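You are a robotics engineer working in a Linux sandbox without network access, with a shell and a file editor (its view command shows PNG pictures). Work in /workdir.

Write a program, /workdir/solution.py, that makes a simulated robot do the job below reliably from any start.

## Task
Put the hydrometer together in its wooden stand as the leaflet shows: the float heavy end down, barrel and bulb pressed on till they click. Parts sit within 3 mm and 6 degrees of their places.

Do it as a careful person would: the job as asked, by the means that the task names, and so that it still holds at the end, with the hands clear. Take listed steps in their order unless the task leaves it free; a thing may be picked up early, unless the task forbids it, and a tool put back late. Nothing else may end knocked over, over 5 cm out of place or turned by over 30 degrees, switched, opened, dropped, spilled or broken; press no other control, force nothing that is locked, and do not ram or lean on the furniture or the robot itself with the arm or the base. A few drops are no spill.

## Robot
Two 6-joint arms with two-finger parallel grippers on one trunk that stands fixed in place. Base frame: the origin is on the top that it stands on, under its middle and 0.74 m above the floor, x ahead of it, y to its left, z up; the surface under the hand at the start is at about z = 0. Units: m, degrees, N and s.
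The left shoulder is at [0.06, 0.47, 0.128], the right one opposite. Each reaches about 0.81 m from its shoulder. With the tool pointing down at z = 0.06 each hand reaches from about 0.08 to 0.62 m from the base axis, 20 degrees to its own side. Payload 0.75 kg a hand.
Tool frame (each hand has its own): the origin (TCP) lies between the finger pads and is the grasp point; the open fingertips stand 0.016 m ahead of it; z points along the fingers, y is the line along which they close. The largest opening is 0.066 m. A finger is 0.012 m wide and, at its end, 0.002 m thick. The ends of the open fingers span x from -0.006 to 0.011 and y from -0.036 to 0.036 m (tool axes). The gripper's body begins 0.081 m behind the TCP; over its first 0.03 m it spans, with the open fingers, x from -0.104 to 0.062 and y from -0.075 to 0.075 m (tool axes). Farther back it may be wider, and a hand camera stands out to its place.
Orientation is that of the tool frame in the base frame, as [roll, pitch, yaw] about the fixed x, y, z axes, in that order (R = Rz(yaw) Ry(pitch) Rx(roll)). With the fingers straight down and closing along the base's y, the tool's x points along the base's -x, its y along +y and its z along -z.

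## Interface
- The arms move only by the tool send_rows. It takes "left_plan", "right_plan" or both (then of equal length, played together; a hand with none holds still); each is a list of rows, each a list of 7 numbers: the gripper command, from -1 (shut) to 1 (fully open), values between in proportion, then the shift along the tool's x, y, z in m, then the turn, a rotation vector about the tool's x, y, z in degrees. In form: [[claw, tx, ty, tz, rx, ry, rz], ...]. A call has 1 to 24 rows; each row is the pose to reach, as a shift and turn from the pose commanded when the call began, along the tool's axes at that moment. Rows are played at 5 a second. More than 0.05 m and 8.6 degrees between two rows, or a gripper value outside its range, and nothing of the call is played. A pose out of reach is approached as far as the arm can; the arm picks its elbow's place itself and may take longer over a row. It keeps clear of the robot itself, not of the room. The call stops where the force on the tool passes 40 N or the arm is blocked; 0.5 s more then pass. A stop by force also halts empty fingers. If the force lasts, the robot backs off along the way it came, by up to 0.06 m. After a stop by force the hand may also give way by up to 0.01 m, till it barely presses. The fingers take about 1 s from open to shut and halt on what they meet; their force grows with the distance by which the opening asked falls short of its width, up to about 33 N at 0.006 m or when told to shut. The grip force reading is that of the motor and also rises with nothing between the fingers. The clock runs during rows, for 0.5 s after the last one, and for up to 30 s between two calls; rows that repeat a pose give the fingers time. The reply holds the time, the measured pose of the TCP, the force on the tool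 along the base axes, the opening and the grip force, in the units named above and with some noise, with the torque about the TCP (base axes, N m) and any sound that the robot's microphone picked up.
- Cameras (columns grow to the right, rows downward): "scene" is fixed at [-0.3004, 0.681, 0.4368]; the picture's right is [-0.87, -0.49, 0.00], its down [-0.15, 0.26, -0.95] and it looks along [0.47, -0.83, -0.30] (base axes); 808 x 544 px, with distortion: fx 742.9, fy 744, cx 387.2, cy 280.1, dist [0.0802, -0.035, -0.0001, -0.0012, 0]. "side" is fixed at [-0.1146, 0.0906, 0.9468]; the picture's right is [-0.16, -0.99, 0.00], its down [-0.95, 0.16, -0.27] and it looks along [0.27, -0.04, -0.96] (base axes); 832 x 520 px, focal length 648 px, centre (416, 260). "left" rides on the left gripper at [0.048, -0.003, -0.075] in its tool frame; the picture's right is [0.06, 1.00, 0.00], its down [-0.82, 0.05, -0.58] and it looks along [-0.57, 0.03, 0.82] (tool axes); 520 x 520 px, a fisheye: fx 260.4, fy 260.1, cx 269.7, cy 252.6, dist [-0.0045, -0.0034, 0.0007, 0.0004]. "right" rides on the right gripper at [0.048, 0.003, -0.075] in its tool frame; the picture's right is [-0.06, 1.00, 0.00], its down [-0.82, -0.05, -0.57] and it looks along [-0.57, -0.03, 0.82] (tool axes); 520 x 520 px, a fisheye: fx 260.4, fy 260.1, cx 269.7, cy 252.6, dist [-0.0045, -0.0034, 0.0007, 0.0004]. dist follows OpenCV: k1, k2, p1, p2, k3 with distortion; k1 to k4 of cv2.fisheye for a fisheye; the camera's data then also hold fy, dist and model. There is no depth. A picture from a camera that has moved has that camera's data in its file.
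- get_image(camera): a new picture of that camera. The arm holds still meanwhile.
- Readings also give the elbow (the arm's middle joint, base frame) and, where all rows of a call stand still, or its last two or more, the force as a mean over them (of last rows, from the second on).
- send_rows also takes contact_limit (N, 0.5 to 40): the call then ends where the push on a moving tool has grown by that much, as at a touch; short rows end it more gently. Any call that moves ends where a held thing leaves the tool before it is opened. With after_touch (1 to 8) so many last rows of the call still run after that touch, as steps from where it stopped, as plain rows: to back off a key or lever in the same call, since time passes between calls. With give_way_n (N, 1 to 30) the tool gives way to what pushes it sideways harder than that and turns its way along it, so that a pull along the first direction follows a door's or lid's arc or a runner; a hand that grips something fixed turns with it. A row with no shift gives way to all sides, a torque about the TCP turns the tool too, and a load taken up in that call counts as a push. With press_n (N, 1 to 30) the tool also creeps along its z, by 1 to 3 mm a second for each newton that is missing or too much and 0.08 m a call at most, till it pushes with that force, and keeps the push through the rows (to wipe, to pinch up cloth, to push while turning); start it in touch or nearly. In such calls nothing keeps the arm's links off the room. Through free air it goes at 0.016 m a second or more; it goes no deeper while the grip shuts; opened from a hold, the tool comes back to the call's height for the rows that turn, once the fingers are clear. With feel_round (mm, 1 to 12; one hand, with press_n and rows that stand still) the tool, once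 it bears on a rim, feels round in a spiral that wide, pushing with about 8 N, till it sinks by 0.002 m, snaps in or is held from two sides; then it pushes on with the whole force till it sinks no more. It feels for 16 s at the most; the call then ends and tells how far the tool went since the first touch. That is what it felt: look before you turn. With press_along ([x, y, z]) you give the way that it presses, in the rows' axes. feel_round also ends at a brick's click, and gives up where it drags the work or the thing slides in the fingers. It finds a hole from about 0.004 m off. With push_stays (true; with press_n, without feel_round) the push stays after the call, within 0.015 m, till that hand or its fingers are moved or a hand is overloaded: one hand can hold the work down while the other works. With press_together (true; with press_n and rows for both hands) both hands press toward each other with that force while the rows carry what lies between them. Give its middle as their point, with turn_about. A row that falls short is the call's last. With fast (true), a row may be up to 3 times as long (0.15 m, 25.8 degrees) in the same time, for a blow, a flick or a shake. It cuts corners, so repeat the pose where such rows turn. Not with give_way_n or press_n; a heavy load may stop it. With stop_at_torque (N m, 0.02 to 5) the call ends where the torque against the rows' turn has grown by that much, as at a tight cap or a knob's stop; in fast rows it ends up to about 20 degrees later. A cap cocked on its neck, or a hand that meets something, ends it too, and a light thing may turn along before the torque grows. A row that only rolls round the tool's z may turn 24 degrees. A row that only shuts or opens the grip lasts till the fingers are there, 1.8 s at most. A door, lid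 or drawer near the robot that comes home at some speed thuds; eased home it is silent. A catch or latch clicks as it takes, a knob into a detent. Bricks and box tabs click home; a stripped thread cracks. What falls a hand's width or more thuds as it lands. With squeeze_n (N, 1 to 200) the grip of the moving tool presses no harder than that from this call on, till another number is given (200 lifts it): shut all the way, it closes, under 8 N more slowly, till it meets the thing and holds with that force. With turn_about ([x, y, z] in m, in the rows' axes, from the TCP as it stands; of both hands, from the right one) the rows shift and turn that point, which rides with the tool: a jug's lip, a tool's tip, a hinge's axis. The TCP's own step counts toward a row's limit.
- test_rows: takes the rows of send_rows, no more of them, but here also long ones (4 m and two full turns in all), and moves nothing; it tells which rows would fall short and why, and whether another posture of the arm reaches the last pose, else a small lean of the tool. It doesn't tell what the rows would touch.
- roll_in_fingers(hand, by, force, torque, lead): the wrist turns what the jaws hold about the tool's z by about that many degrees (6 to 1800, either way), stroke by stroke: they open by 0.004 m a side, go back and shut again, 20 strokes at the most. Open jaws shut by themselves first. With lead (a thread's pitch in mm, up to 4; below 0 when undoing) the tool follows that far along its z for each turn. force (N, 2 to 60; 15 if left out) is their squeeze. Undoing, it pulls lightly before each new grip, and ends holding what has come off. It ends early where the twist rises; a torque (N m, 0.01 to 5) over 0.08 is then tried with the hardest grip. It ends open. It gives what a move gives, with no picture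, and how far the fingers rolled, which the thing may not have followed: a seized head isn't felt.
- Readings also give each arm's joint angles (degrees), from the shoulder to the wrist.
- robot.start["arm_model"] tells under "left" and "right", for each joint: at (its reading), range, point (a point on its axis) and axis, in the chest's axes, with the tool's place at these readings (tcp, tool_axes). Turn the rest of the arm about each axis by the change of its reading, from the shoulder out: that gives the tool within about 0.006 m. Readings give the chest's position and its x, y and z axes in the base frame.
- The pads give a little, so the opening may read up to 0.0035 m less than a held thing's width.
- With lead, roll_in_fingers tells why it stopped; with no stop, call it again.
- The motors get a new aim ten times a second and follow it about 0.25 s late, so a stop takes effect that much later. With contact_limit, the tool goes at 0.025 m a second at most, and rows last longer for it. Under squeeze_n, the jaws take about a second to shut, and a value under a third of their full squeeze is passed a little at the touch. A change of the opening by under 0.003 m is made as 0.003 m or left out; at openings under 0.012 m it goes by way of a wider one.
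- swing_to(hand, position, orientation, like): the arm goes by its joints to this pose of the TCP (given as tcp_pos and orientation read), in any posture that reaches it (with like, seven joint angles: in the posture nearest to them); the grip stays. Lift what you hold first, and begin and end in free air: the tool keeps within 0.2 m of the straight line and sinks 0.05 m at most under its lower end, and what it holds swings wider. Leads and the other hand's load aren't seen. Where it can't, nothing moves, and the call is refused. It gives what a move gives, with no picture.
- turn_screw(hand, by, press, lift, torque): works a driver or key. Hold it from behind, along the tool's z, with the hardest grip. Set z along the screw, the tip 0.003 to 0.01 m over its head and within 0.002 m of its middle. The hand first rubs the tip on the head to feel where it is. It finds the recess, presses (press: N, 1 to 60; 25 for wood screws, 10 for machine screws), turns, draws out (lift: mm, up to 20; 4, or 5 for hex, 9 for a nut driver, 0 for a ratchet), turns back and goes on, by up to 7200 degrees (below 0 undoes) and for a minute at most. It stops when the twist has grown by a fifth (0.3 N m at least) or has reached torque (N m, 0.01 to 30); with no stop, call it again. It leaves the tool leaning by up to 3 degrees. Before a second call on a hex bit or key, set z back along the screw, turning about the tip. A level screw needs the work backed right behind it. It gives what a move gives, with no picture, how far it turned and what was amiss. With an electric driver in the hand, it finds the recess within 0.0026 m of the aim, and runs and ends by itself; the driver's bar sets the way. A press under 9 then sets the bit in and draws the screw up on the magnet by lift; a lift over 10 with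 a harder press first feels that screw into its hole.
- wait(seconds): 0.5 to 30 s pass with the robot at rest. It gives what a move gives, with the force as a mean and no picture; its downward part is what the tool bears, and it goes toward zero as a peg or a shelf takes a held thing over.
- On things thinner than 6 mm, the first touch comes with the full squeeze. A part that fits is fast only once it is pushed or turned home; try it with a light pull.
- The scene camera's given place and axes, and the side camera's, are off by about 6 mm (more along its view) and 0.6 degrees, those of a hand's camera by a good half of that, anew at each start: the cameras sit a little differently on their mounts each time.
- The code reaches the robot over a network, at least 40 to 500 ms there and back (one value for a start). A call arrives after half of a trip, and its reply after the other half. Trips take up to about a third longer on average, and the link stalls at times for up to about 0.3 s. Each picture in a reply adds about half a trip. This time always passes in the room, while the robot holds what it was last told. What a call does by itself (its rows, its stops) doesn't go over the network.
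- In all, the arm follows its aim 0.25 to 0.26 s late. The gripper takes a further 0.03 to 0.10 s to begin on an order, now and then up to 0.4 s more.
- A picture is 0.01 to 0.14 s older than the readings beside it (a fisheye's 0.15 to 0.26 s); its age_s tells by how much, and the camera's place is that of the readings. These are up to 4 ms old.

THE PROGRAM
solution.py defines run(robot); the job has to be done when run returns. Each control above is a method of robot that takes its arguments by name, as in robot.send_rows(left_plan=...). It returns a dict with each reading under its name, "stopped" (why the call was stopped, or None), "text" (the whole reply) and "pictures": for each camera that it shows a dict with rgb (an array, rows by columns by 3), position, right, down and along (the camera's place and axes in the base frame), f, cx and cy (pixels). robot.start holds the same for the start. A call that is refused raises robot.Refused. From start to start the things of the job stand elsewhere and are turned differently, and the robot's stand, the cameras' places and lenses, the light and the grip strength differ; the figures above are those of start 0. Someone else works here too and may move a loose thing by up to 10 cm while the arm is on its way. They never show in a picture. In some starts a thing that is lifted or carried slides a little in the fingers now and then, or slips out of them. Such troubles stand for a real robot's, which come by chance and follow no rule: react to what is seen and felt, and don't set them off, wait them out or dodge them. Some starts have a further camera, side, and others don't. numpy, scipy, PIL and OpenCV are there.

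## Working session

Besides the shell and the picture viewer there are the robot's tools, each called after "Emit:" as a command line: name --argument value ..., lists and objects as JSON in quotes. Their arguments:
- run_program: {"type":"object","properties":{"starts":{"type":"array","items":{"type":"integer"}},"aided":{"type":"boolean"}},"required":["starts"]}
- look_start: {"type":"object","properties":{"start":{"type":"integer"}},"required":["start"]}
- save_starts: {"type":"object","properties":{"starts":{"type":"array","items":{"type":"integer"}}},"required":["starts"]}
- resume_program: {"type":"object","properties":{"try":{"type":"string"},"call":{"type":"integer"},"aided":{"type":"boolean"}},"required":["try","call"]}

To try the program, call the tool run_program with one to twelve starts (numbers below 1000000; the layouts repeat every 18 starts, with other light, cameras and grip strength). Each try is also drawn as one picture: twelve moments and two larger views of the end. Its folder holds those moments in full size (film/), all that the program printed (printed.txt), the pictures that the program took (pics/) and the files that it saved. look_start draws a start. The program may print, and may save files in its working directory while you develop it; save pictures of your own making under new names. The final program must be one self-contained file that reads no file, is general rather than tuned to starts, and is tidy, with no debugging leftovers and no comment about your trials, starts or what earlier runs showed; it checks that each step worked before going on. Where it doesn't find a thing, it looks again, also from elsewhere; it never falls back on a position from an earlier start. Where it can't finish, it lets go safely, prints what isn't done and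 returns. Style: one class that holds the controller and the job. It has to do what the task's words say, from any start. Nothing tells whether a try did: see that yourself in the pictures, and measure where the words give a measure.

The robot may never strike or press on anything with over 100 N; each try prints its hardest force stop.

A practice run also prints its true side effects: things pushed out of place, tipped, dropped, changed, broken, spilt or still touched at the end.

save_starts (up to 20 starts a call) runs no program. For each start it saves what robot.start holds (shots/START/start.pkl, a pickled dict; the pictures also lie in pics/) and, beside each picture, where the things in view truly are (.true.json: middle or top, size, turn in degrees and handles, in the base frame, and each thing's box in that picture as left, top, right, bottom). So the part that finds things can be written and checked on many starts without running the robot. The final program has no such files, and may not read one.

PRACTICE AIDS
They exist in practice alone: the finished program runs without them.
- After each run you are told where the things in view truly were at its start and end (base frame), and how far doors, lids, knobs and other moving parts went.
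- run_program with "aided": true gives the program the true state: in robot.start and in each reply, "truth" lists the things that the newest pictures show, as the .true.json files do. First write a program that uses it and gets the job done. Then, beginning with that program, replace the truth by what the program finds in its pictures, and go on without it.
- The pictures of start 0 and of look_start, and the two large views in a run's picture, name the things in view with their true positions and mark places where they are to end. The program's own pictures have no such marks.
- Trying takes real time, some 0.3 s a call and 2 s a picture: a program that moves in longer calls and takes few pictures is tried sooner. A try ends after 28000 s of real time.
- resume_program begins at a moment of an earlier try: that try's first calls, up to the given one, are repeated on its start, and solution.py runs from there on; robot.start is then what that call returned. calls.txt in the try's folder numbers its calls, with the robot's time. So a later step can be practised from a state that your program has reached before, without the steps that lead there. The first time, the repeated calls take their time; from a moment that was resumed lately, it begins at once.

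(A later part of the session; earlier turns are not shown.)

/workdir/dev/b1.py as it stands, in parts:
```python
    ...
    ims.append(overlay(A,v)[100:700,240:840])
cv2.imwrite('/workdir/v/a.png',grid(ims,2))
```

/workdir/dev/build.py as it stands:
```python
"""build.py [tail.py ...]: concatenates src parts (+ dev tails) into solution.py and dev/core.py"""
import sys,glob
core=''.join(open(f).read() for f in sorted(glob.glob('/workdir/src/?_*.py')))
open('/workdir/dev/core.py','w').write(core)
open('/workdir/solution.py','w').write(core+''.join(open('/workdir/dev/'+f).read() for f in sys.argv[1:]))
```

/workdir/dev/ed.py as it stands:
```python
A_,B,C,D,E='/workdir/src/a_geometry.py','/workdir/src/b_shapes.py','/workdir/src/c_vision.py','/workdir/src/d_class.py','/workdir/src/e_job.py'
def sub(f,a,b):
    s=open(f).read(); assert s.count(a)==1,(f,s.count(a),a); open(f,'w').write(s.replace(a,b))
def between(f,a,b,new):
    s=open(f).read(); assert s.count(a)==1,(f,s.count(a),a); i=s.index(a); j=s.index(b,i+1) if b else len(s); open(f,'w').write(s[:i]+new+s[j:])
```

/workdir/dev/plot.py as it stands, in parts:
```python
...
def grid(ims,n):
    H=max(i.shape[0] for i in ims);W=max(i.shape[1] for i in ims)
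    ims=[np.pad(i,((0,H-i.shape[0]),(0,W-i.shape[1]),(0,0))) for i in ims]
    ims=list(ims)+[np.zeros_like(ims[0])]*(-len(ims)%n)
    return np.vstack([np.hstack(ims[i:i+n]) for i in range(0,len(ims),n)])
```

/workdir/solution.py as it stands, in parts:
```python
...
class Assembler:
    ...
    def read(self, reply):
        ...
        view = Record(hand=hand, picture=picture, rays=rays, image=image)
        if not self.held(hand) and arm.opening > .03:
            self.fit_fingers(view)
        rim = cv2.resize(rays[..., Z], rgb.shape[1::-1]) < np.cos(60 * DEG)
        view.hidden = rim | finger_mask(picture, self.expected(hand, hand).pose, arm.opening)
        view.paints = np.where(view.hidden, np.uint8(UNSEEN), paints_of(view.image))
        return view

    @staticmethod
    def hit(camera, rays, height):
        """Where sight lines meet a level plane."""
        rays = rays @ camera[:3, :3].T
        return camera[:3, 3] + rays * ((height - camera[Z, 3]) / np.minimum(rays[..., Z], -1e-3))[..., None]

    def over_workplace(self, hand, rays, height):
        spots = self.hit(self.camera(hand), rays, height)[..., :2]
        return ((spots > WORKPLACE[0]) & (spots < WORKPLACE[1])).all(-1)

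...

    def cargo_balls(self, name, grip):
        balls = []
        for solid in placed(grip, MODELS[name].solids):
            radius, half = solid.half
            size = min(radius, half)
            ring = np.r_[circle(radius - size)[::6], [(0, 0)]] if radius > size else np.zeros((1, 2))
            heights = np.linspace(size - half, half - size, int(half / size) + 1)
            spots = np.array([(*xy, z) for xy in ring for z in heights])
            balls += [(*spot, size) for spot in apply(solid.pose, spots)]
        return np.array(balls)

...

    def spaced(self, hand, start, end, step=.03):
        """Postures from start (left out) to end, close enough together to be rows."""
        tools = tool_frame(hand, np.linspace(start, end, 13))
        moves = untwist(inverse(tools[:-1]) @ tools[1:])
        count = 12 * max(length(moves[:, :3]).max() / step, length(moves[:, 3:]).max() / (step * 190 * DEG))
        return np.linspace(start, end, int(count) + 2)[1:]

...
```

View /workdir/runs/053_start213/film.png

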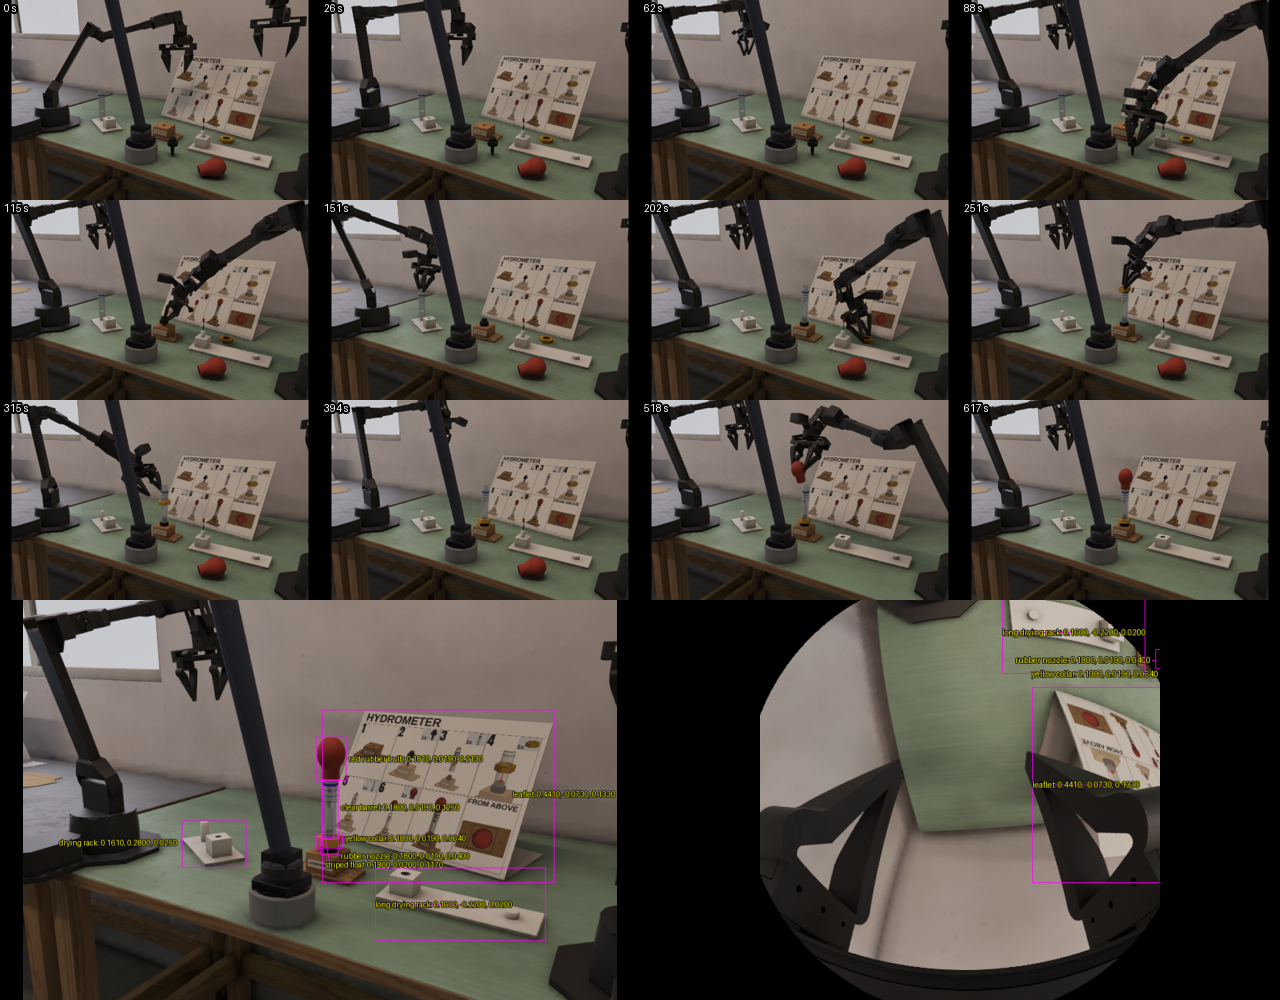

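```bash
cd /workdir; python dev/build.py t3.py
```

```text
(no output)
```

Emit:
run_program --starts '[223,224,225,226,227,228,229,230,231,232,233,234]'

```text
start 223: the program ran to its end; ended at 469 s after 288 calls; force stops 0; side effects: none; picture: runs/054_start223/film.png
truly, at the start (base frame, m): rubber nozzle middle [0.217, 0.096, 0.03], turned 165.0 degrees; yellow collar middle [0.173, -0.067, 0.011], turned -23.0 degrees; striped float middle [0.054, 0.103, 0.056], turned 100.0 degrees; clear barrel middle [0.07, -0.275, 0.076], turned 108.0 degrees; red rubber bulb middle [0.222, 0.307, 0.023], turned 58.0 degrees; long drying rack middle [0.038, 0.186, 0.02], turned 100.0 degrees; drying rack middle [0.056, -0.232, 0.025], turned 108.0 degrees
truly, at the end (base frame, m): rubber nozzle middle [0.121, -0.02, 0.04], turned 174.0 degrees; yellow collar middle [0.121, -0.02, 0.064], turned -30.0 degrees; striped float middle [0.12, -0.019, 0.117], turned 111.0 degrees; clear barrel middle [0.121, -0.02, 0.125], turned 55.0 degrees; red rubber bulb middle [0.121, -0.02, 0.213], turned -24.0 degrees; drying rack middle [0.056, -0.232, 0.025], turned 108.0 degrees
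The hydrometer is assembled.

start 224: the program ran to its end; ended at 476 s after 297 calls; force stops 0; side effects: none; picture: runs/054_start224/film.png
truly, at the start (base frame, m): rubber nozzle middle [0.203, -0.013, 0.03], turned -77.0 degrees; yellow collar middle [0.284, 0.174, 0.007], turned -35.0 degrees; striped float middle [0.14, 0.135, 0.056], turned 90.0 degrees; clear barrel middle [0.013, -0.252, 0.076], turned 70.0 degrees; red rubber bulb middle [0.028, 0.249, 0.023], turned -54.0 degrees; long drying rack middle [0.14, 0.22, 0.02], turned 90.0 degrees; drying rack middle [0.028, -0.21, 0.025], turned 70.0 degrees
truly, at the end (base frame, m): rubber nozzle middle [0.12, -0.02, 0.04], turned -88.0 degrees; yellow collar middle [0.12, -0.019, 0.064], turned 31.0 degrees; striped float middle [0.12, -0.019, 0.117], turned 82.0 degrees; clear barrel middle [0.12, -0.02, 0.125], turned -12.0 degrees; red rubber bulb middle [0.12, -0.02, 0.213], turned 11.0 degrees; long drying rack middle [0.14, 0.222, 0.02], turned 90.0 degrees
The hydrometer is assembled.

start 225: the program ran to its end; ended at 516 s after 273 calls; force stops 0; side effects: none; picture: runs/054_start225/film.png
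truly, at the start (base frame, m): rubber nozzle middle [0.094, -0.006, 0.03], turned 114.0 degrees; yellow collar middle [0.258, -0.086, 0.007], turned 165.0 degrees; striped float middle [0.128, -0.109, 0.056], turned -98.0 degrees; clear barrel middle [0.146, 0.241, 0.076], turned -115.0 degrees; red rubber bulb middle [0.231, -0.3, 0.023], turned -174.0 degrees; leaflet middle [0.445, 0.011, 0.133], turned -100.0 degrees; drying rack middle [0.127, 0.2, 0.025], turned -115.0 degrees; long drying rack middle [0.116, -0.193, 0.02], turned -98.0 degrees
truly, at the end (base frame, m): rubber nozzle middle [0.18, 0.02, 0.04], turned 173.0 degrees; yellow collar middle [0.179, 0.02, 0.064], turned 150.0 degrees; striped float middle [0.18, 0.019, 0.117], turned -120.0 degrees; clear barrel middle [0.18, 0.02, 0.125], turned -16.0 degrees; red rubber bulb middle [0.18, 0.019, 0.213], turned -19.0 degrees; drying rack middle [0.127, 0.2, 0.025], turned -115.0 degrees; long drying rack middle [0.116, -0.193, 0.02], turned -98.0 degrees
The hydrometer is assembled.

start 226: the program ran to its end; ended at 490 s after 293 calls; force stops 0; side effects: none; picture: runs/054_start226/film.png
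truly, at the start (base frame, m): rubber nozzle middle [0.054, 0.311, 0.03], turned 105.0 degrees; yellow collar middle [0.242, -0.167, 0.007], turned -96.0 degrees; striped float middle [0.16, -0.135, 0.056], turned -90.0 degrees; clear barrel middle [0.089, 0.207, 0.076], turned -98.0 degrees; red rubber bulb middle [0.037, -0.125, 0.023], turned -17.0 degrees; leaflet middle [0.403, 0.047, 0.133], turned -96.0 degrees; long drying rack middle [0.16, -0.22, 0.02], turned -90.0 degrees; drying rack middle [0.083, 0.163, 0.025], turned -98.0 degrees
truly, at the end (base frame, m): rubber nozzle middle [0.179, 0.02, 0.04], turned -129.0 degrees; yellow collar middle [0.18, 0.019, 0.064], turned 29.0 degrees; striped float middle [0.18, 0.02, 0.117], turned -112.0 degrees; clear barrel middle [0.179, 0.02, 0.125], turned -1.0 degrees; red rubber bulb middle [0.179, 0.02, 0.213], turned -82.0 degrees; long drying rack middle [0.159, -0.221, 0.02], turned -90.0 degrees; leaflet middle [0.403, 0.047, 0.133], turned -96.0 degrees
The hydrometer is assembled.

start 227: the program ran to its end; ended at 564 s after 298 calls; force stops 0; side effects: none; picture: runs/054_start227/film.png
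truly, at the start (base frame, m): rubber nozzle middle [0.098, 0.093, 0.03], turned 42.0 degrees; yellow collar middle [0.262, -0.138, 0.007], turned -44.0 degrees; striped float middle [0.16, -0.135, 0.056], turned -90.0 degrees; clear barrel middle [0.118, 0.313, 0.076], turned -72.0 degrees; red rubber bulb middle [0.032, -0.191, 0.023], turned -67.0 degrees; leaflet middle [0.458, -0.069, 0.133], turned -98.0 degrees; long drying rack middle [0.16, -0.22, 0.02], turned -90.0 degrees; drying rack middle [0.132, 0.27, 0.025], turned -72.0 degrees
truly, at the end (base frame, m): rubber nozzle middle [0.18, 0.02, 0.04], turned 105.0 degrees; yellow collar middle [0.18, 0.02, 0.064], turned -30.0 degrees; striped float middle [0.18, 0.02, 0.117], turned -109.0 degrees; clear barrel middle [0.18, 0.02, 0.125], turned 22.0 degrees; red rubber bulb middle [0.18, 0.02, 0.213], turned -97.0 degrees; drying rack middle [0.132, 0.27, 0.025], turned -72.0 degrees; long drying rack middle [0.16, -0.22, 0.02], turned -90.0 degrees; leaflet middle [0.458, -0.069, 0.133], turned -98.0 degrees
The hydrometer is assembled.

start 228: the program ran to its end; ended at 493 s after 283 calls; force stops 0; side effects: none; picture: runs/054_start228/film.png
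truly, at the start (base frame, m): rubber nozzle middle [0.037, 0.312, 0.03], turned 84.0 degrees; yellow collar middle [0.189, -0.043, 0.015], turned 82.0 degrees; striped float middle [0.137, -0.16, 0.056], turned -121.0 degrees; clear barrel middle [0.278, 0.293, 0.076], turned -86.0 degrees; red rubber bulb middle [0.278, -0.17, 0.023], turned 3.0 degrees; leaflet middle [0.476, 0.082, 0.133], turned -100.0 degrees; drying rack middle [0.282, 0.248, 0.025], turned -86.0 degrees; long drying rack middle [0.094, -0.233, 0.02], turned -121.0 degrees
truly, at the end (base frame, m): rubber nozzle middle [0.181, 0.02, 0.04], turned -176.0 degrees; yellow collar middle [0.181, 0.019, 0.064], turned 30.0 degrees; striped float middle [0.181, 0.019, 0.117], turned -144.0 degrees; clear barrel middle [0.181, 0.02, 0.125], turned -44.0 degrees; red rubber bulb middle [0.18, 0.02, 0.213], turned -70.0 degrees; drying rack middle [0.281, 0.248, 0.025], turned -86.0 degrees; long drying rack middle [0.094, -0.234, 0.02], turned -121.0 degrees; leaflet middle [0.476, 0.082, 0.133], turned -100.0 degrees
The hydrometer is assembled.

start 229: the program ran to its end; ended at 547 s after 312 calls; force stops 0; side effects: none; picture: runs/054_start229/film.png
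truly, at the start (base frame, m): rubber nozzle middle [0.205, 0.164, 0.03], turned -171.0 degrees; yellow collar middle [0.264, -0.206, 0.013], turned -37.0 degrees; striped float middle [0.218, -0.151, 0.056], turned -90.0 degrees; clear barrel middle [0.062, 0.277, 0.076], turned -58.0 degrees; red rubber bulb middle [0.115, -0.174, 0.023], turned -126.0 degrees; leaflet middle [0.444, 0.143, 0.133], turned -107.0 degrees; long drying rack middle [0.218, -0.236, 0.02], turned -90.0 degrees; drying rack middle [0.086, 0.239, 0.025], turned -58.0 degrees
truly, at the end (base frame, m): rubber nozzle middle [0.181, 0.02, 0.04], turned -136.0 degrees; yellow collar middle [0.181, 0.019, 0.064], turned -90.0 degrees; striped float middle [0.18, 0.019, 0.117], turned -80.0 degrees; clear barrel middle [0.181, 0.02, 0.125], turned 49.0 degrees; red rubber bulb middle [0.181, 0.02, 0.213], turned -83.0 degrees; long drying rack middle [0.218, -0.236, 0.02], turned -90.0 degrees; leaflet middle [0.444, 0.143, 0.133], turned -107.0 degrees; drying rack middle [0.086, 0.24, 0.025], turned -58.0 degrees
The hydrometer is assembled.

start 230: the program ran to its end; ended at 542 s after 293 calls; force stops 0; side effects: none; picture: runs/054_start230/film.png
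truly, at the start (base frame, m): rubber nozzle middle [0.092, 0.082, 0.03], turned 123.0 degrees; yellow collar middle [0.142, -0.331, 0.007], turned -76.0 degrees; striped float middle [0.254, -0.173, 0.056], turned -93.0 degrees; clear barrel middle [0.199, 0.314, 0.076], turned -75.0 degrees; red rubber bulb middle [0.103, -0.096, 0.023], turned -168.0 degrees; leaflet middle [0.442, 0.051, 0.133], turned -98.0 degrees; long drying rack middle [0.25, -0.258, 0.02], turned -93.0 degrees; drying rack middle [0.21, 0.271, 0.025], turned -75.0 degrees
truly, at the end (base frame, m): rubber nozzle middle [0.18, 0.02, 0.04], turned -171.0 degrees; yellow collar middle [0.18, 0.02, 0.064], turned -91.0 degrees; striped float middle [0.18, 0.02, 0.117], turned -60.0 degrees; clear barrel middle [0.18, 0.02, 0.125], turned 9.0 degrees; red rubber bulb middle [0.18, 0.02, 0.213], turned -84.0 degrees; drying rack middle [0.21, 0.271, 0.025], turned -75.0 degrees; long drying rack middle [0.25, -0.258, 0.02], turned -93.0 degrees; leaflet middle [0.442, 0.051, 0.133], turned -98.0 degrees
The hydrometer is assembled.

start 231: the program ran to its end; ended at 510 s after 303 calls; force stops 0; side effects: none; picture: runs/054_start231/film.png
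truly, at the start (base frame, m): rubber nozzle middle [0.061, -0.075, 0.03], turned -43.0 degrees; yellow collar middle [0.254, -0.187, 0.007], turned -48.0 degrees; striped float middle [0.16, -0.135, 0.056], turned -90.0 degrees; clear barrel middle [0.184, 0.319, 0.076], turned -121.0 degrees; red rubber bulb middle [0.009, -0.22, 0.023], turned 126.0 degrees; leaflet middle [0.441, -0.073, 0.133], turned -101.0 degrees; long drying rack middle [0.16, -0.22, 0.02], turned -90.0 degrees; drying rack middle [0.161, 0.28, 0.025], turned -121.0 degrees
truly, at the end (base frame, m): rubber nozzle middle [0.181, 0.019, 0.04], turned -120.0 degrees; yellow collar middle [0.18, 0.019, 0.064], turned 152.0 degrees; striped float middle [0.18, 0.021, 0.117], turned -113.0 degrees; clear barrel middle [0.181, 0.019, 0.125], turned -53.0 degrees; red rubber bulb middle [0.18, 0.019, 0.213], turned -36.0 degrees; drying rack middle [0.161, 0.28, 0.025], turned -121.0 degrees; long drying rack middle [0.16, -0.22, 0.02], turned -90.0 degrees; leaflet middle [0.441, -0.073, 0.133], turned -101.0 degrees
The hydrometer is assembled.

start 232: the program ran to its end; ended at 532 s after 310 calls; force stops 0; side effects: none; picture: runs/054_start232/film.png
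truly, at the start (base frame, m): rubber nozzle middle [0.12, 0.237, 0.03], turned 112.0 degrees; yellow collar middle [0.277, -0.358, 0.014], turned -124.0 degrees; striped float middle [0.287, -0.241, 0.056], turned -116.0 degrees; clear barrel middle [0.207, 0.167, 0.076], turned -91.0 degrees; red rubber bulb middle [0.052, -0.189, 0.023], turned 43.0 degrees; leaflet middle [0.483, 0.004, 0.133], turned -80.0 degrees; drying rack middle [0.205, 0.122, 0.025], turned -91.0 degrees; long drying rack middle [0.249, -0.317, 0.02], turned -116.0 degrees
truly, at the end (base frame, m): rubber nozzle middle [0.18, -0.08, 0.04], turned 102.0 degrees; yellow collar middle [0.18, -0.08, 0.064], turned -90.0 degrees; striped float middle [0.181, -0.08, 0.117], turned -167.0 degrees; clear barrel middle [0.18, -0.08, 0.125], turned -41.0 degrees; red rubber bulb middle [0.18, -0.08, 0.213], turned -67.0 degrees; long drying rack middle [0.249, -0.317, 0.02], turned -116.0 degrees; drying rack middle [0.205, 0.122, 0.025], turned -91.0 degrees
The hydrometer is assembled.

start 233: the program ran to its end; ended at 578 s after 304 calls; force stops 0; side effects: none; picture: runs/054_start233/film.png
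truly, at the start (base frame, m): rubber nozzle middle [0.225, 0.146, 0.03], turned 129.0 degrees; yellow collar middle [-0.002, -0.168, 0.007], turned 160.0 degrees; striped float middle [0.178, -0.165, 0.056], turned -77.0 degrees; clear barrel middle [0.031, 0.274, 0.076], turned -58.0 degrees; red rubber bulb middle [0.104, 0.002, 0.023], turned 136.0 degrees; leaflet middle [0.455, 0.089, 0.133], turned -70.0 degrees; long drying rack middle [0.197, -0.248, 0.02], turned -77.0 degrees; drying rack middle [0.055, 0.236, 0.025], turned -58.0 degrees
truly, at the end (base frame, m): rubber nozzle middle [0.18, 0.02, 0.04], turned 130.0 degrees; yellow collar middle [0.18, 0.02, 0.064], turned 91.0 degrees; striped float middle [0.181, 0.02, 0.117], turned -97.0 degrees; clear barrel middle [0.18, 0.02, 0.125], turned 61.0 degrees; red rubber bulb middle [0.18, 0.02, 0.213], turned -130.0 degrees; long drying rack middle [0.197, -0.248, 0.02], turned -77.0 degrees; leaflet middle [0.455, 0.089, 0.133], turned -70.0 degrees; drying rack middle [0.055, 0.236, 0.025], turned -58.0 degrees
Trouble: there is no free way for the right arm
The hydrometer is assembled.

start 234: the program ran to its end; ended at 633 s after 337 calls; force stops 0; side effects: none; picture: runs/054_start234/film.png
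truly, at the start (base frame, m): rubber nozzle middle [0.102, 0.014, 0.03], turned 128.0 degrees; yellow collar middle [0.047, -0.171, 0.007], turned 114.0 degrees; striped float middle [0.16, -0.135, 0.056], turned -90.0 degrees; clear barrel middle [0.23, 0.239, 0.076], turned -126.0 degrees; red rubber bulb middle [0.261, -0.094, 0.023], turned 74.0 degrees; leaflet middle [0.456, -0.037, 0.133], turned -103.0 degrees; drying rack middle [0.203, 0.203, 0.025], turned -126.0 degrees; long drying rack middle [0.16, -0.22, 0.02], turned -90.0 degrees
truly, at the end (base frame, m): rubber nozzle middle [0.181, 0.02, 0.04], turned -162.0 degrees; yellow collar middle [0.181, 0.02, 0.064], turned 90.0 degrees; striped float middle [0.18, 0.021, 0.117], turned -118.0 degrees; clear barrel middle [0.181, 0.02, 0.125], turned -66.0 degrees; red rubber bulb middle [0.181, 0.02, 0.213], turned -9.0 degrees; drying rack middle [0.203, 0.203, 0.025], turned -126.0 degrees; long drying rack middle [0.16, -0.22, 0.02], turned -90.0 degrees
The hydrometer is assembled.
```

```bash
cd /workdir/runs; for d in 052_* 054_*; do printf "%s hooks %s push %s find %s setdown %s pinch %s stops %s snaps %s pops %s thud %s\n" ${d#*start} $(grep -c "> hook_on" $d/log.txt) $(grep -c "> push" $d/log.txt) $(grep -c "> find" $d/log.txt) $(grep -c "> set_down" $d/log.txt) $(grep -c "> pinch" $d/log.txt) $(grep -c "stopped" $d/log.txt) $(grep -c "'snap'" $d/log.txt) $(grep -c "pop" $d/log.txt) $(grep -c "thud" $d/log.txt); done; grep -B7 -A5 "no free way" 054_start233/log.txt | cut -c1-150; grep -h "!! call" 052_*/log.txt 054_*/log.txt | sed 's/.*t [0-9.]* //' | sort | uniq -c | cut -c1-200
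```

```text
211 hooks 1 push 2 find 3 setdown 0 pinch 1 stops 0 snaps 2 pops 0 thud 0
212 hooks 1 push 2 find 3 setdown 0 pinch 1 stops 0 snaps 2 pops 0 thud 0
213 hooks 1 push 2 find 2 setdown 0 pinch 1 stops 0 snaps 2 pops 0 thud 0
214 hooks 1 push 2 find 2 setdown 0 pinch 1 stops 0 snaps 2 pops 0 thud 0
215 hooks 1 push 2 find 2 setdown 1 pinch 1 stops 0 snaps 2 pops 0 thud 0
216 hooks 3 push 2 find 2 setdown 0 pinch 1 stops 0 snaps 2 pops 0 thud 0
217 hooks 2 push 2 find 2 setdown 0 pinch 1 stops 0 snaps 2 pops 0 thud 0
218 hooks 1 push 2 find 3 setdown 0 pinch 1 stops 1 snaps 2 pops 0 thud 0
219 hooks 1 push 2 find 2 setdown 0 pinch 1 stops 0 snaps 2 pops 0 thud 0
220 hooks 1 push 2 find 2 setdown 0 pinch 1 stops 0 snaps 2 pops 0 thud 0
221 hooks 1 push 2 find 2 setdown 0 pinch 1 stops 0 snaps 2 pops 0 thud 0
222 hooks 1 push 2 find 2 setdown 0 pinch 1 stops 0 snaps 2 pops 0 thud 0
223 hooks 1 push 2 find 2 setdown 0 pinch 1 stops 0 snaps 2 pops 0 thud 0
224 hooks 1 push 2 find 2 setdown 0 pinch 1 stops 0 snaps 2 pops 0 thud 0
225 hooks 1 push 2 find 2 setdown 0 pinch 0 stops 0 snaps 2 pops 0 thud 0
226 hooks 1 push 2 find 2 setdown 0 pinch 1 stops 0 snaps 2 pops 0 thud 0
227 hooks 1 push 2 find 2 setdown 0 pinch 1 stops 0 snaps 2 pops 0 thud 0
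228 hooks 1 push 2 find 2 setdown 0 pinch 1 stops 0 snaps 2 pops 0 thud 0
229 hooks 1 push 2 find 2 setdown 0 pinch 1 stops 0 snaps 2 pops 0 thud 0
230 hooks 1 push 2 find 3 setdown 0 pinch 1 stops 0 snaps 2 pops 0 thud 0
231 hooks 1 push 2 find 2 setdown 0 pinch 1 stops 0 snaps 2 pops 0 thud 0
232 hooks 1 push 2 find 3 setdown 0 pinch 1 stops 0 snaps 2 pops 0 thud 0
233 hooks 1 push 2 find 2 setdown 0 pinch 1 stops 0 snaps 2 pops 0 thud 0
234 hooks 3 push 2 find 2 setdown 0 pinch 1 stops 0 snaps 2 pops 0 thud 0
    . tool [187.1  18.8 236.8] foot [4.2 0.9 1.2] F [ 0.6  0.5 10.3] w 48.0
  !! call 288 t 536.0 None [('heard', 'snap')]
    . tool [186.2  19.2 235.2] foot [ 4.7  1.6 -0.4] F [ 0.3 -2.7 11.5] w 48.0
    . tool [185.9  19.4 235.2] foot [ 4.9  1.6 -0.4] F [ 0.6  0.5 -0.3] w 48.0
  > confirm right bulb c290 t539
    L54 c291 r sr+ bar+0.96/3 col+0.93/1 flo+0.81/4 bul+0.76/1
> straighten  c291 t539
  TROUBLE there is no free way for the right arm c291
> recover  c291 t539
> straighten  c293 t549
  L55 c296 r sta+ sr+ bar+0.94/0 col+0.89/0 flo+0.83/1 bul+0.95/0
  L56 c301 l sta+ lr+ sr+ bar+0.88/0 col+0.78/1 flo+0.81/0 bul+0.94/0
  lean [ 0.  -0.5  0. ]
     48 None [('heard', 'snap')]
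      1 stopped in row 12 (right hand): the held thing left the tool; the commanded pose is now the measured one []
```

```bash
cd /workdir; python dev/build.py; cp solution.py backups/solution_clean055.py; wc -l solution.py; awk 'length>120' solution.py | wc -l; python -m pyflakes solution.py 2>&1 | head; grep -n -i -E "open\(|pickle|truth|import |print\(|debug|trial[s ]|earlier|start [0-9]|run [0-9]|TODO" solution.py | cut -c1-150; python - <<'EOF'
import ast,re,collections
src=open('/workdir/solution.py').read(); tree=ast.parse(src)
words=collections.Counter(re.findall(r'[A-Za-z_][A-Za-z_0-9]*',src))
names=[n.name for n in ast.walk(tree) if isinstance(n,(ast.FunctionDef,ast.ClassDef))]+[t.id for n in tree.body if isinstance(n,ast.Assign) for x in n.targets for t in ast.walk(x) if isinstance(t,ast.Name)]
print('unused:',[n for n in names if words[n]<2])
for f in ast.walk(tree):
    if isinstance(f,ast.FunctionDef):
        st={n.id for n in ast.walk(f) if isinstance(n,ast.Name) and isinstance(n.ctx,ast.Store)}|{a.arg for a in f.args.args}
        ld={n.id for n in ast.walk(f) if isinstance(n,ast.Name) and isinstance(n.ctx,ast.Load)}
        if st-ld-{'_'}: print(f.name,st-ld-{'_'})
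EOF
```

```text
1665 solution.py
0
python3.13: No module named pyflakes
7:import itertools
8:from functools import partial
9:from types import SimpleNamespace as Record
11:import cv2
12:import numpy as np
13:from scipy.spatial.transform import Rotation
813:        """Enters a thing at a trial pose. The guess is pinned to the sight line through its patch."""
856:        others, trials, finds = self.others(view, name), [], []
860:            trials.append((self.search(view, guess, edges, 150)[1] - .01 * wobble, pose, wobble))
861:        for _, pose, wobble in sorted(trials, key=lambda trial: -trial[0])[:6]:
1624:                print('Trouble:', trouble)
1661:        print('Not done: ' + '; '.join(undone) if undone else 'The hydrometer is assembled.')
unused: ['run', '__init__']
cargo_balls {'self'}
spaced {'self'}
```

```bash
cd /workdir/dev; python - <<'EOF'
from ed import *
sub(D, "    def cargo_balls(self, name, grip):", "    @staticmethod\n    def cargo_balls(name, grip):")
sub(D, "    def spaced(self, hand, start, end, step=.03):", "    @staticmethod\n    def spaced(hand, start, end, step=.03):")
EOF
python build.py; cd ..; cp solution.py backups/solution_clean055.py; python -c "import ast;ast.parse(open('solution.py').read())"; tail -5 solution.py; md5sum solution.py
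```

```text
        print('Not done: ' + '; '.join(undone) if undone else 'The hydrometer is assembled.')


def run(robot):
    Assembler(robot).work()
d7431fc0b11947532bedcbb1ef6c9a55  solution.py
```

Emit:
run_program --starts '[235,236,237,238,239,240,241,242,243,244,245,246]'

```text
start 235: the program ran to its end; ended at 618 s after 361 calls; force stops 0; side effects: none; picture: runs/055_start235/film.png
truly, at the start (base frame, m): rubber nozzle middle [0.25, -0.071, 0.03], turned -109.0 degrees; yellow collar middle [0.152, -0.044, 0.013], turned 2.0 degrees; striped float middle [0.16, -0.135, 0.056], turned -90.0 degrees; clear barrel middle [0.185, 0.289, 0.076], turned -88.0 degrees; red rubber bulb middle [0.043, -0.167, 0.023], turned -165.0 degrees; leaflet middle [0.468, -0.068, 0.133], turned -87.0 degrees; drying rack middle [0.187, 0.244, 0.025], turned -88.0 degrees; long drying rack middle [0.16, -0.22, 0.02], turned -90.0 degrees
truly, at the end (base frame, m): rubber nozzle middle [0.18, 0.019, 0.04], turned 10.0 degrees; yellow collar middle [0.181, 0.019, 0.064], turned -32.0 degrees; striped float middle [0.181, 0.019, 0.117], turned -105.0 degrees; clear barrel middle [0.18, 0.019, 0.125], turned -2.0 degrees; red rubber bulb middle [0.18, 0.019, 0.213], turned 28.0 degrees; drying rack middle [0.187, 0.244, 0.025], turned -88.0 degrees; long drying rack middle [0.16, -0.22, 0.02], turned -90.0 degrees; leaflet middle [0.468, -0.068, 0.133], turned -87.0 degrees
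The hydrometer is assembled.

start 236: the program ran to its end; ended at 592 s after 347 calls; force stops 0; side effects: none; picture: runs/055_start236/film.png
truly, at the start (base frame, m): rubber nozzle middle [0.217, 0.019, 0.03], turned 17.0 degrees; yellow collar middle [0.115, 0.038, 0.015], turned -49.0 degrees; striped float middle [0.119, 0.158, 0.056], turned 122.0 degrees; clear barrel middle [0.037, -0.259, 0.076], turned 101.0 degrees; red rubber bulb middle [0.273, 0.152, 0.023], turned 13.0 degrees; long drying rack middle [0.075, 0.231, 0.02], turned 122.0 degrees; drying rack middle [0.028, -0.215, 0.025], turned 101.0 degrees
truly, at the end (base frame, m): rubber nozzle middle [0.12, -0.019, 0.04], turned 15.0 degrees; yellow collar middle [0.12, -0.019, 0.064], turned -30.0 degrees; striped float middle [0.121, -0.019, 0.117], turned 121.0 degrees; clear barrel middle [0.12, -0.019, 0.125], turned 13.0 degrees; red rubber bulb middle [0.12, -0.019, 0.213], turned 2.0 degrees; long drying rack middle [0.075, 0.231, 0.02], turned 122.0 degrees
Trouble: the fingers did not close on the collar
The hydrometer is assembled.

start 237: the program ran to its end; ended at 494 s after 305 calls; force stops 0; side effects: none; picture: runs/055_start237/film.png
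truly, at the start (base frame, m): rubber nozzle middle [0.251, -0.324, 0.03], turned -127.0 degrees; yellow collar middle [0.219, 0.345, 0.013], turned -135.0 degrees; striped float middle [0.169, 0.139, 0.056], turned 70.0 degrees; clear barrel middle [0.189, -0.225, 0.076], turned 121.0 degrees; red rubber bulb middle [0.041, 0.13, 0.023], turned 11.0 degrees; drying rack middle [0.166, -0.186, 0.025], turned 121.0 degrees; long drying rack middle [0.198, 0.219, 0.02], turned 70.0 degrees
truly, at the end (base frame, m): rubber nozzle middle [0.12, -0.019, 0.04], turned -117.0 degrees; yellow collar middle [0.12, -0.019, 0.064], turned -32.0 degrees; striped float middle [0.119, -0.02, 0.117], turned 83.0 degrees; clear barrel middle [0.12, -0.019, 0.125], turned 112.0 degrees; red rubber bulb middle [0.12, -0.019, 0.213], turned 61.0 degrees; long drying rack middle [0.197, 0.217, 0.02], turned 70.0 degrees; drying rack middle [0.166, -0.186, 0.025], turned 121.0 degrees
The hydrometer is assembled.

start 238: the program ran to its end; ended at 524 s after 317 calls; force stops 0; side effects: none; picture: runs/055_start238/film.png
truly, at the start (base frame, m): rubber nozzle middle [0.152, 0.068, 0.038], turned -90.0 degrees; yellow collar middle [0.093, -0.289, 0.007], turned -43.0 degrees; striped float middle [0.232, -0.133, 0.056], turned -96.0 degrees; clear barrel middle [0.13, 0.236, 0.076], turned -107.0 degrees; red rubber bulb middle [0.045, -0.118, 0.023], turned 155.0 degrees; leaflet middle [0.485, 0.054, 0.133], turned -91.0 degrees; long drying rack middle [0.223, -0.217, 0.02], turned -96.0 degrees; drying rack middle [0.117, 0.193, 0.025], turned -107.0 degrees
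truly, at the end (base frame, m): rubber nozzle middle [0.18, 0.019, 0.04], turned -104.0 degrees; yellow collar middle [0.179, 0.019, 0.064], turned -149.0 degrees; striped float middle [0.179, 0.02, 0.117], turned -104.0 degrees; clear barrel middle [0.18, 0.019, 0.125], turned -100.0 degrees; red rubber bulb middle [0.18, 0.019, 0.213], turned -29.0 degrees; long drying rack middle [0.223, -0.217, 0.02], turned -96.0 degrees; drying rack middle [0.117, 0.193, 0.025], turned -107.0 degrees
Trouble: the bulb has moved
The hydrometer is assembled.

start 239: the program ran to its end; ended at 501 s after 298 calls; force stops 0; side effects: none; picture: runs/055_start239/film.png
truly, at the start (base frame, m): rubber nozzle middle [0.098, 0.117, 0.03], turned 85.0 degrees; yellow collar middle [0.067, -0.188, 0.007], turned 35.0 degrees; striped float middle [0.187, -0.188, 0.056], turned -62.0 degrees; clear barrel middle [0.041, 0.287, 0.076], turned -60.0 degrees; red rubber bulb middle [0.318, -0.125, 0.023], turned 136.0 degrees; leaflet middle [0.489, -0.06, 0.133], turned -83.0 degrees; long drying rack middle [0.227, -0.263, 0.02], turned -62.0 degrees; drying rack middle [0.063, 0.248, 0.025], turned -60.0 degrees
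truly, at the end (base frame, m): rubber nozzle middle [0.18, 0.02, 0.04], turned 130.0 degrees; yellow collar middle [0.179, 0.02, 0.064], turned -30.0 degrees; striped float middle [0.179, 0.019, 0.117], turned -57.0 degrees; clear barrel middle [0.18, 0.019, 0.125], turned 43.0 degrees; red rubber bulb middle [0.179, 0.019, 0.213], turned -111.0 degrees; long drying rack middle [0.226, -0.263, 0.02], turned -61.0 degrees; drying rack middle [0.063, 0.248, 0.025], turned -60.0 degrees
The hydrometer is assembled.

start 240: the program ran to its end; ended at 491 s after 308 calls; force stops 0; side effects: none; picture: runs/055_start240/film.png
truly, at the start (base frame, m): rubber nozzle middle [0.221, 0.086, 0.03], turned 79.0 degrees; yellow collar middle [0.035, -0.123, 0.007], turned 165.0 degrees; striped float middle [0.172, -0.224, 0.056], turned -75.0 degrees; clear barrel middle [0.085, 0.261, 0.076], turned -90.0 degrees; red rubber bulb middle [0.062, -0.234, 0.023], turned 111.0 degrees; leaflet middle [0.426, -0.051, 0.133], turned -100.0 degrees; drying rack middle [0.085, 0.216, 0.025], turned -90.0 degrees; long drying rack middle [0.194, -0.306, 0.02], turned -75.0 degrees
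truly, at the end (base frame, m): rubber nozzle middle [0.129, -0.03, 0.04], turned -28.0 degrees; yellow collar middle [0.129, -0.03, 0.064], turned 152.0 degrees; striped float middle [0.128, -0.031, 0.117], turned -59.0 degrees; clear barrel middle [0.129, -0.03, 0.125], turned -37.0 degrees; red rubber bulb middle [0.128, -0.031, 0.213], turned -32.0 degrees; long drying rack middle [0.194, -0.306, 0.02], turned -75.0 degrees; drying rack middle [0.085, 0.216, 0.025], turned -90.0 degrees; leaflet middle [0.426, -0.051, 0.133], turned -100.0 degrees
The hydrometer is assembled.

start 241: the program ran to its end; ended at 511 s after 312 calls; force stops 0; side effects: none; picture: runs/055_start241/film.png
truly, at the start (base frame, m): rubber nozzle middle [0.217, 0.096, 0.03], turned 165.0 degrees; yellow collar middle [0.173, -0.067, 0.011], turned -23.0 degrees; striped float middle [0.054, 0.103, 0.056], turned 100.0 degrees; clear barrel middle [0.07, -0.275, 0.076], turned 108.0 degrees; red rubber bulb middle [0.222, 0.307, 0.023], turned 58.0 degrees; long drying rack middle [0.038, 0.186, 0.02], turned 100.0 degrees; drying rack middle [0.056, -0.232, 0.025], turned 108.0 degrees
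truly, at the end (base frame, m): rubber nozzle middle [0.12, -0.02, 0.04], turned 174.0 degrees; yellow collar middle [0.12, -0.02, 0.064], turned -30.0 degrees; striped float middle [0.12, -0.019, 0.117], turned 102.0 degrees; clear barrel middle [0.12, -0.02, 0.125], turned 46.0 degrees; red rubber bulb middle [0.121, -0.02, 0.213], turned -25.0 degrees; drying rack middle [0.056, -0.232, 0.025], turned 108.0 degrees
The hydrometer is assembled.

start 242: the program ran to its end; ended at 476 s after 304 calls; force stops 0; side effects: none; picture: runs/055_start242/film.png
truly, at the start (base frame, m): rubber nozzle middle [0.203, -0.013, 0.03], turned -77.0 degrees; yellow collar middle [0.284, 0.174, 0.007], turned -35.0 degrees; striped float middle [0.14, 0.135, 0.056], turned 90.0 degrees; clear barrel middle [0.013, -0.252, 0.076], turned 70.0 degrees; red rubber bulb middle [0.028, 0.249, 0.023], turned -54.0 degrees; long drying rack middle [0.14, 0.22, 0.02], turned 90.0 degrees
truly, at the end (base frame, m): rubber nozzle middle [0.12, -0.019, 0.04], turned -79.0 degrees; yellow collar middle [0.121, -0.019, 0.064], turned 31.0 degrees; striped float middle [0.12, -0.019, 0.117], turned 83.0 degrees; clear barrel middle [0.12, -0.02, 0.125], turned -18.0 degrees; red rubber bulb middle [0.12, -0.02, 0.213], turned 12.0 degrees; long drying rack middle [0.14, 0.22, 0.02], turned 90.0 degrees
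The hydrometer is assembled.

start 243: the program ran to its end; ended at 475 s after 306 calls; force stops 0; side effects: none; picture: runs/055_start243/film.png
truly, at the start (base frame, m): rubber nozzle middle [0.094, -0.006, 0.03], turned 114.0 degrees; yellow collar middle [0.258, -0.086, 0.007], turned 165.0 degrees; striped float middle [0.128, -0.109, 0.056], turned -98.0 degrees; clear barrel middle [0.146, 0.241, 0.076], turned -115.0 degrees; red rubber bulb middle [0.232, -0.3, 0.023], turned -174.0 degrees; leaflet middle [0.445, 0.012, 0.133], turned -100.0 degrees; drying rack middle [0.127, 0.2, 0.025], turned -115.0 degrees; long drying rack middle [0.116, -0.193, 0.02], turned -98.0 degrees
truly, at the end (base frame, m): rubber nozzle middle [0.181, 0.02, 0.04], turned 167.0 degrees; yellow collar middle [0.181, 0.02, 0.064], turned 151.0 degrees; striped float middle [0.182, 0.019, 0.117], turned -115.0 degrees; clear barrel middle [0.181, 0.02, 0.125], turned -11.0 degrees; red rubber bulb middle [0.181, 0.02, 0.213], turned -77.0 degrees; drying rack middle [0.127, 0.2, 0.025], turned -115.0 degrees; long drying rack middle [0.116, -0.193, 0.02], turned -98.0 degrees
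The hydrometer is assembled.

start 244: the program ran to its end; ended at 477 s after 295 calls; force stops 0; side effects: none; picture: runs/055_start244/film.png
truly, at the start (base frame, m): rubber nozzle middle [0.054, 0.311, 0.03], turned 105.0 degrees; yellow collar middle [0.242, -0.167, 0.007], turned -96.0 degrees; striped float middle [0.16, -0.135, 0.056], turned -90.0 degrees; clear barrel middle [0.089, 0.207, 0.076], turned -98.0 degrees; red rubber bulb middle [0.037, -0.125, 0.023], turned -17.0 degrees; leaflet middle [0.403, 0.047, 0.133], turned -96.0 degrees; long drying rack middle [0.16, -0.22, 0.02], turned -90.0 degrees; drying rack middle [0.083, 0.163, 0.025], turned -98.0 degrees
truly, at the end (base frame, m): rubber nozzle middle [0.181, 0.02, 0.04], turned -163.0 degrees; yellow collar middle [0.181, 0.021, 0.064], turned 28.0 degrees; striped float middle [0.18, 0.02, 0.117], turned -111.0 degrees; clear barrel middle [0.181, 0.02, 0.125], turned -17.0 degrees; red rubber bulb middle [0.181, 0.02, 0.213], turned -80.0 degrees; long drying rack middle [0.16, -0.222, 0.02], turned -90.0 degrees; leaflet middle [0.403, 0.047, 0.133], turned -96.0 degrees
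The hydrometer is assembled.

start 245: the program ran to its end; ended at 1338 s after 1082 calls; force stops 0; side effects: none; picture: runs/055_start245/film.png
truly, at the start (base frame, m): rubber nozzle middle [0.098, 0.093, 0.03], turned 42.0 degrees; yellow collar middle [0.262, -0.138, 0.007], turned -44.0 degrees; striped float middle [0.16, -0.135, 0.056], turned -90.0 degrees; clear barrel middle [0.118, 0.313, 0.076], turned -72.0 degrees; red rubber bulb middle [0.032, -0.191, 0.023], turned -67.0 degrees; leaflet middle [0.458, -0.069, 0.133], turned -98.0 degrees; long drying rack middle [0.16, -0.22, 0.02], turned -90.0 degrees; drying rack middle [0.132, 0.27, 0.025], turned -72.0 degrees
truly, at the end (base frame, m): rubber nozzle middle [0.181, 0.02, 0.04], turned 57.0 degrees; yellow collar middle [0.18, 0.021, 0.064], turned -31.0 degrees; striped float middle [0.18, 0.021, 0.117], turned -111.0 degrees; clear barrel middle [0.18, 0.02, 0.125], turned 39.0 degrees; red rubber bulb middle [0.18, 0.02, 0.213], turned -98.0 degrees; drying rack middle [0.132, 0.271, 0.025], turned -72.0 degrees; long drying rack middle [0.16, -0.22, 0.02], turned -90.0 degrees; leaflet middle [0.458, -0.069, 0.133], turned -98.0 degrees
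Trouble: the nozzle has moved
Trouble: the nozzle does not go in
Trouble: the nozzle does not go in
Trouble: the nozzle does not go in
Trouble: the nozzle does not go in
Trouble: the right arm was held up
The hydrometer is assembled.

start 246: the program ran to its end; ended at 499 s after 289 calls; force stops 0; side effects: none; picture: runs/055_start246/film.png
truly, at the start (base frame, m): rubber nozzle middle [0.037, 0.312, 0.03], turned 84.0 degrees; yellow collar middle [0.189, -0.043, 0.015], turned 82.0 degrees; striped float middle [0.137, -0.16, 0.056], turned -121.0 degrees; clear barrel middle [0.278, 0.293, 0.076], turned -86.0 degrees; red rubber bulb middle [0.278, -0.17, 0.023], turned 3.0 degrees; drying rack middle [0.282, 0.248, 0.025], turned -86.0 degrees; leaflet middle [0.476, 0.082, 0.133], turned -100.0 degrees; long drying rack middle [0.094, -0.233, 0.02], turned -121.0 degrees
truly, at the end (base frame, m): rubber nozzle middle [0.18, 0.019, 0.04], turned -178.0 degrees; yellow collar middle [0.18, 0.02, 0.064], turned 30.0 degrees; striped float middle [0.18, 0.02, 0.117], turned -142.0 degrees; clear barrel middle [0.18, 0.019, 0.125], turned 63.0 degrees; red rubber bulb middle [0.18, 0.019, 0.213], turned -79.0 degrees; drying rack middle [0.282, 0.248, 0.025], turned -86.0 degrees; long drying rack middle [0.094, -0.234, 0.02], turned -121.0 degrees; leaflet middle [0.476, 0.082, 0.133], turned -100.0 degrees
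The hydrometer is assembled.
```

```bash
cd /workdir; cp solution.py backups/solution_run055.py; ls runs/055_start245/pics | grep png | wc -l; ls runs/055_start245/pics | grep png | sed -n 1,40p | tr '\n' ' '; cd dev; cat > ps.py <<'EOF'
"""ps.py RUN:START i j k..: contact sheet of the program's own pictures (by order)"""
import sys,cv2,glob,numpy as np; from plot import grid
r,s=sys.argv[1].split(':'); fs=sorted(f for f in glob.glob('/workdir/runs/%03d_start%s/pics/*.png'%(int(r),s)) if not f.split('/')[-1].startswith('000'))
ims=[]
for n in map(int,sys.argv[2:]):
    im=cv2.imread(fs[n-1]); im=(255*(im/255.)**.7).astype(np.uint8)[75:405,105:435]; im=cv2.resize(im,(495,495),interpolation=cv2.INTER_CUBIC)
    cv2.putText(im,'%d %s'%(n,fs[n-1].split('/')[-1]),(5,25),0,.7,(0,255,255),2); ims.append(im)
cv2.imwrite('/workdir/v/a.png',grid(ims,4))
EOF
python ps.py 55:245 9 11 12 13 14 15 16 17 18 19 20 22
```

```text
207
000_left.png 000_right.png 000_scene.png 000_side.png 010_left.png 013_left.png 016_left.png 020_right.png 022_right.png 025_right.png 030_left.png 037_right.png 045_left.png 049_left.png 055_left.png 061_right.png 069_left.png 071_left.png 077_left.png 081_left.png 085_left.png 087_left.png 092_left.png 098_left.png 1002_left.png 1006_left.png 100_left.png 1011_left.png 1018_left.png 1024_right.png 1026_right.png 1029_right.png 1033_right.png 1037_right.png 1039_right.png 1045_right.png 1063_right.png 1073_right.png 1080_right.png 1084_right.png 
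```

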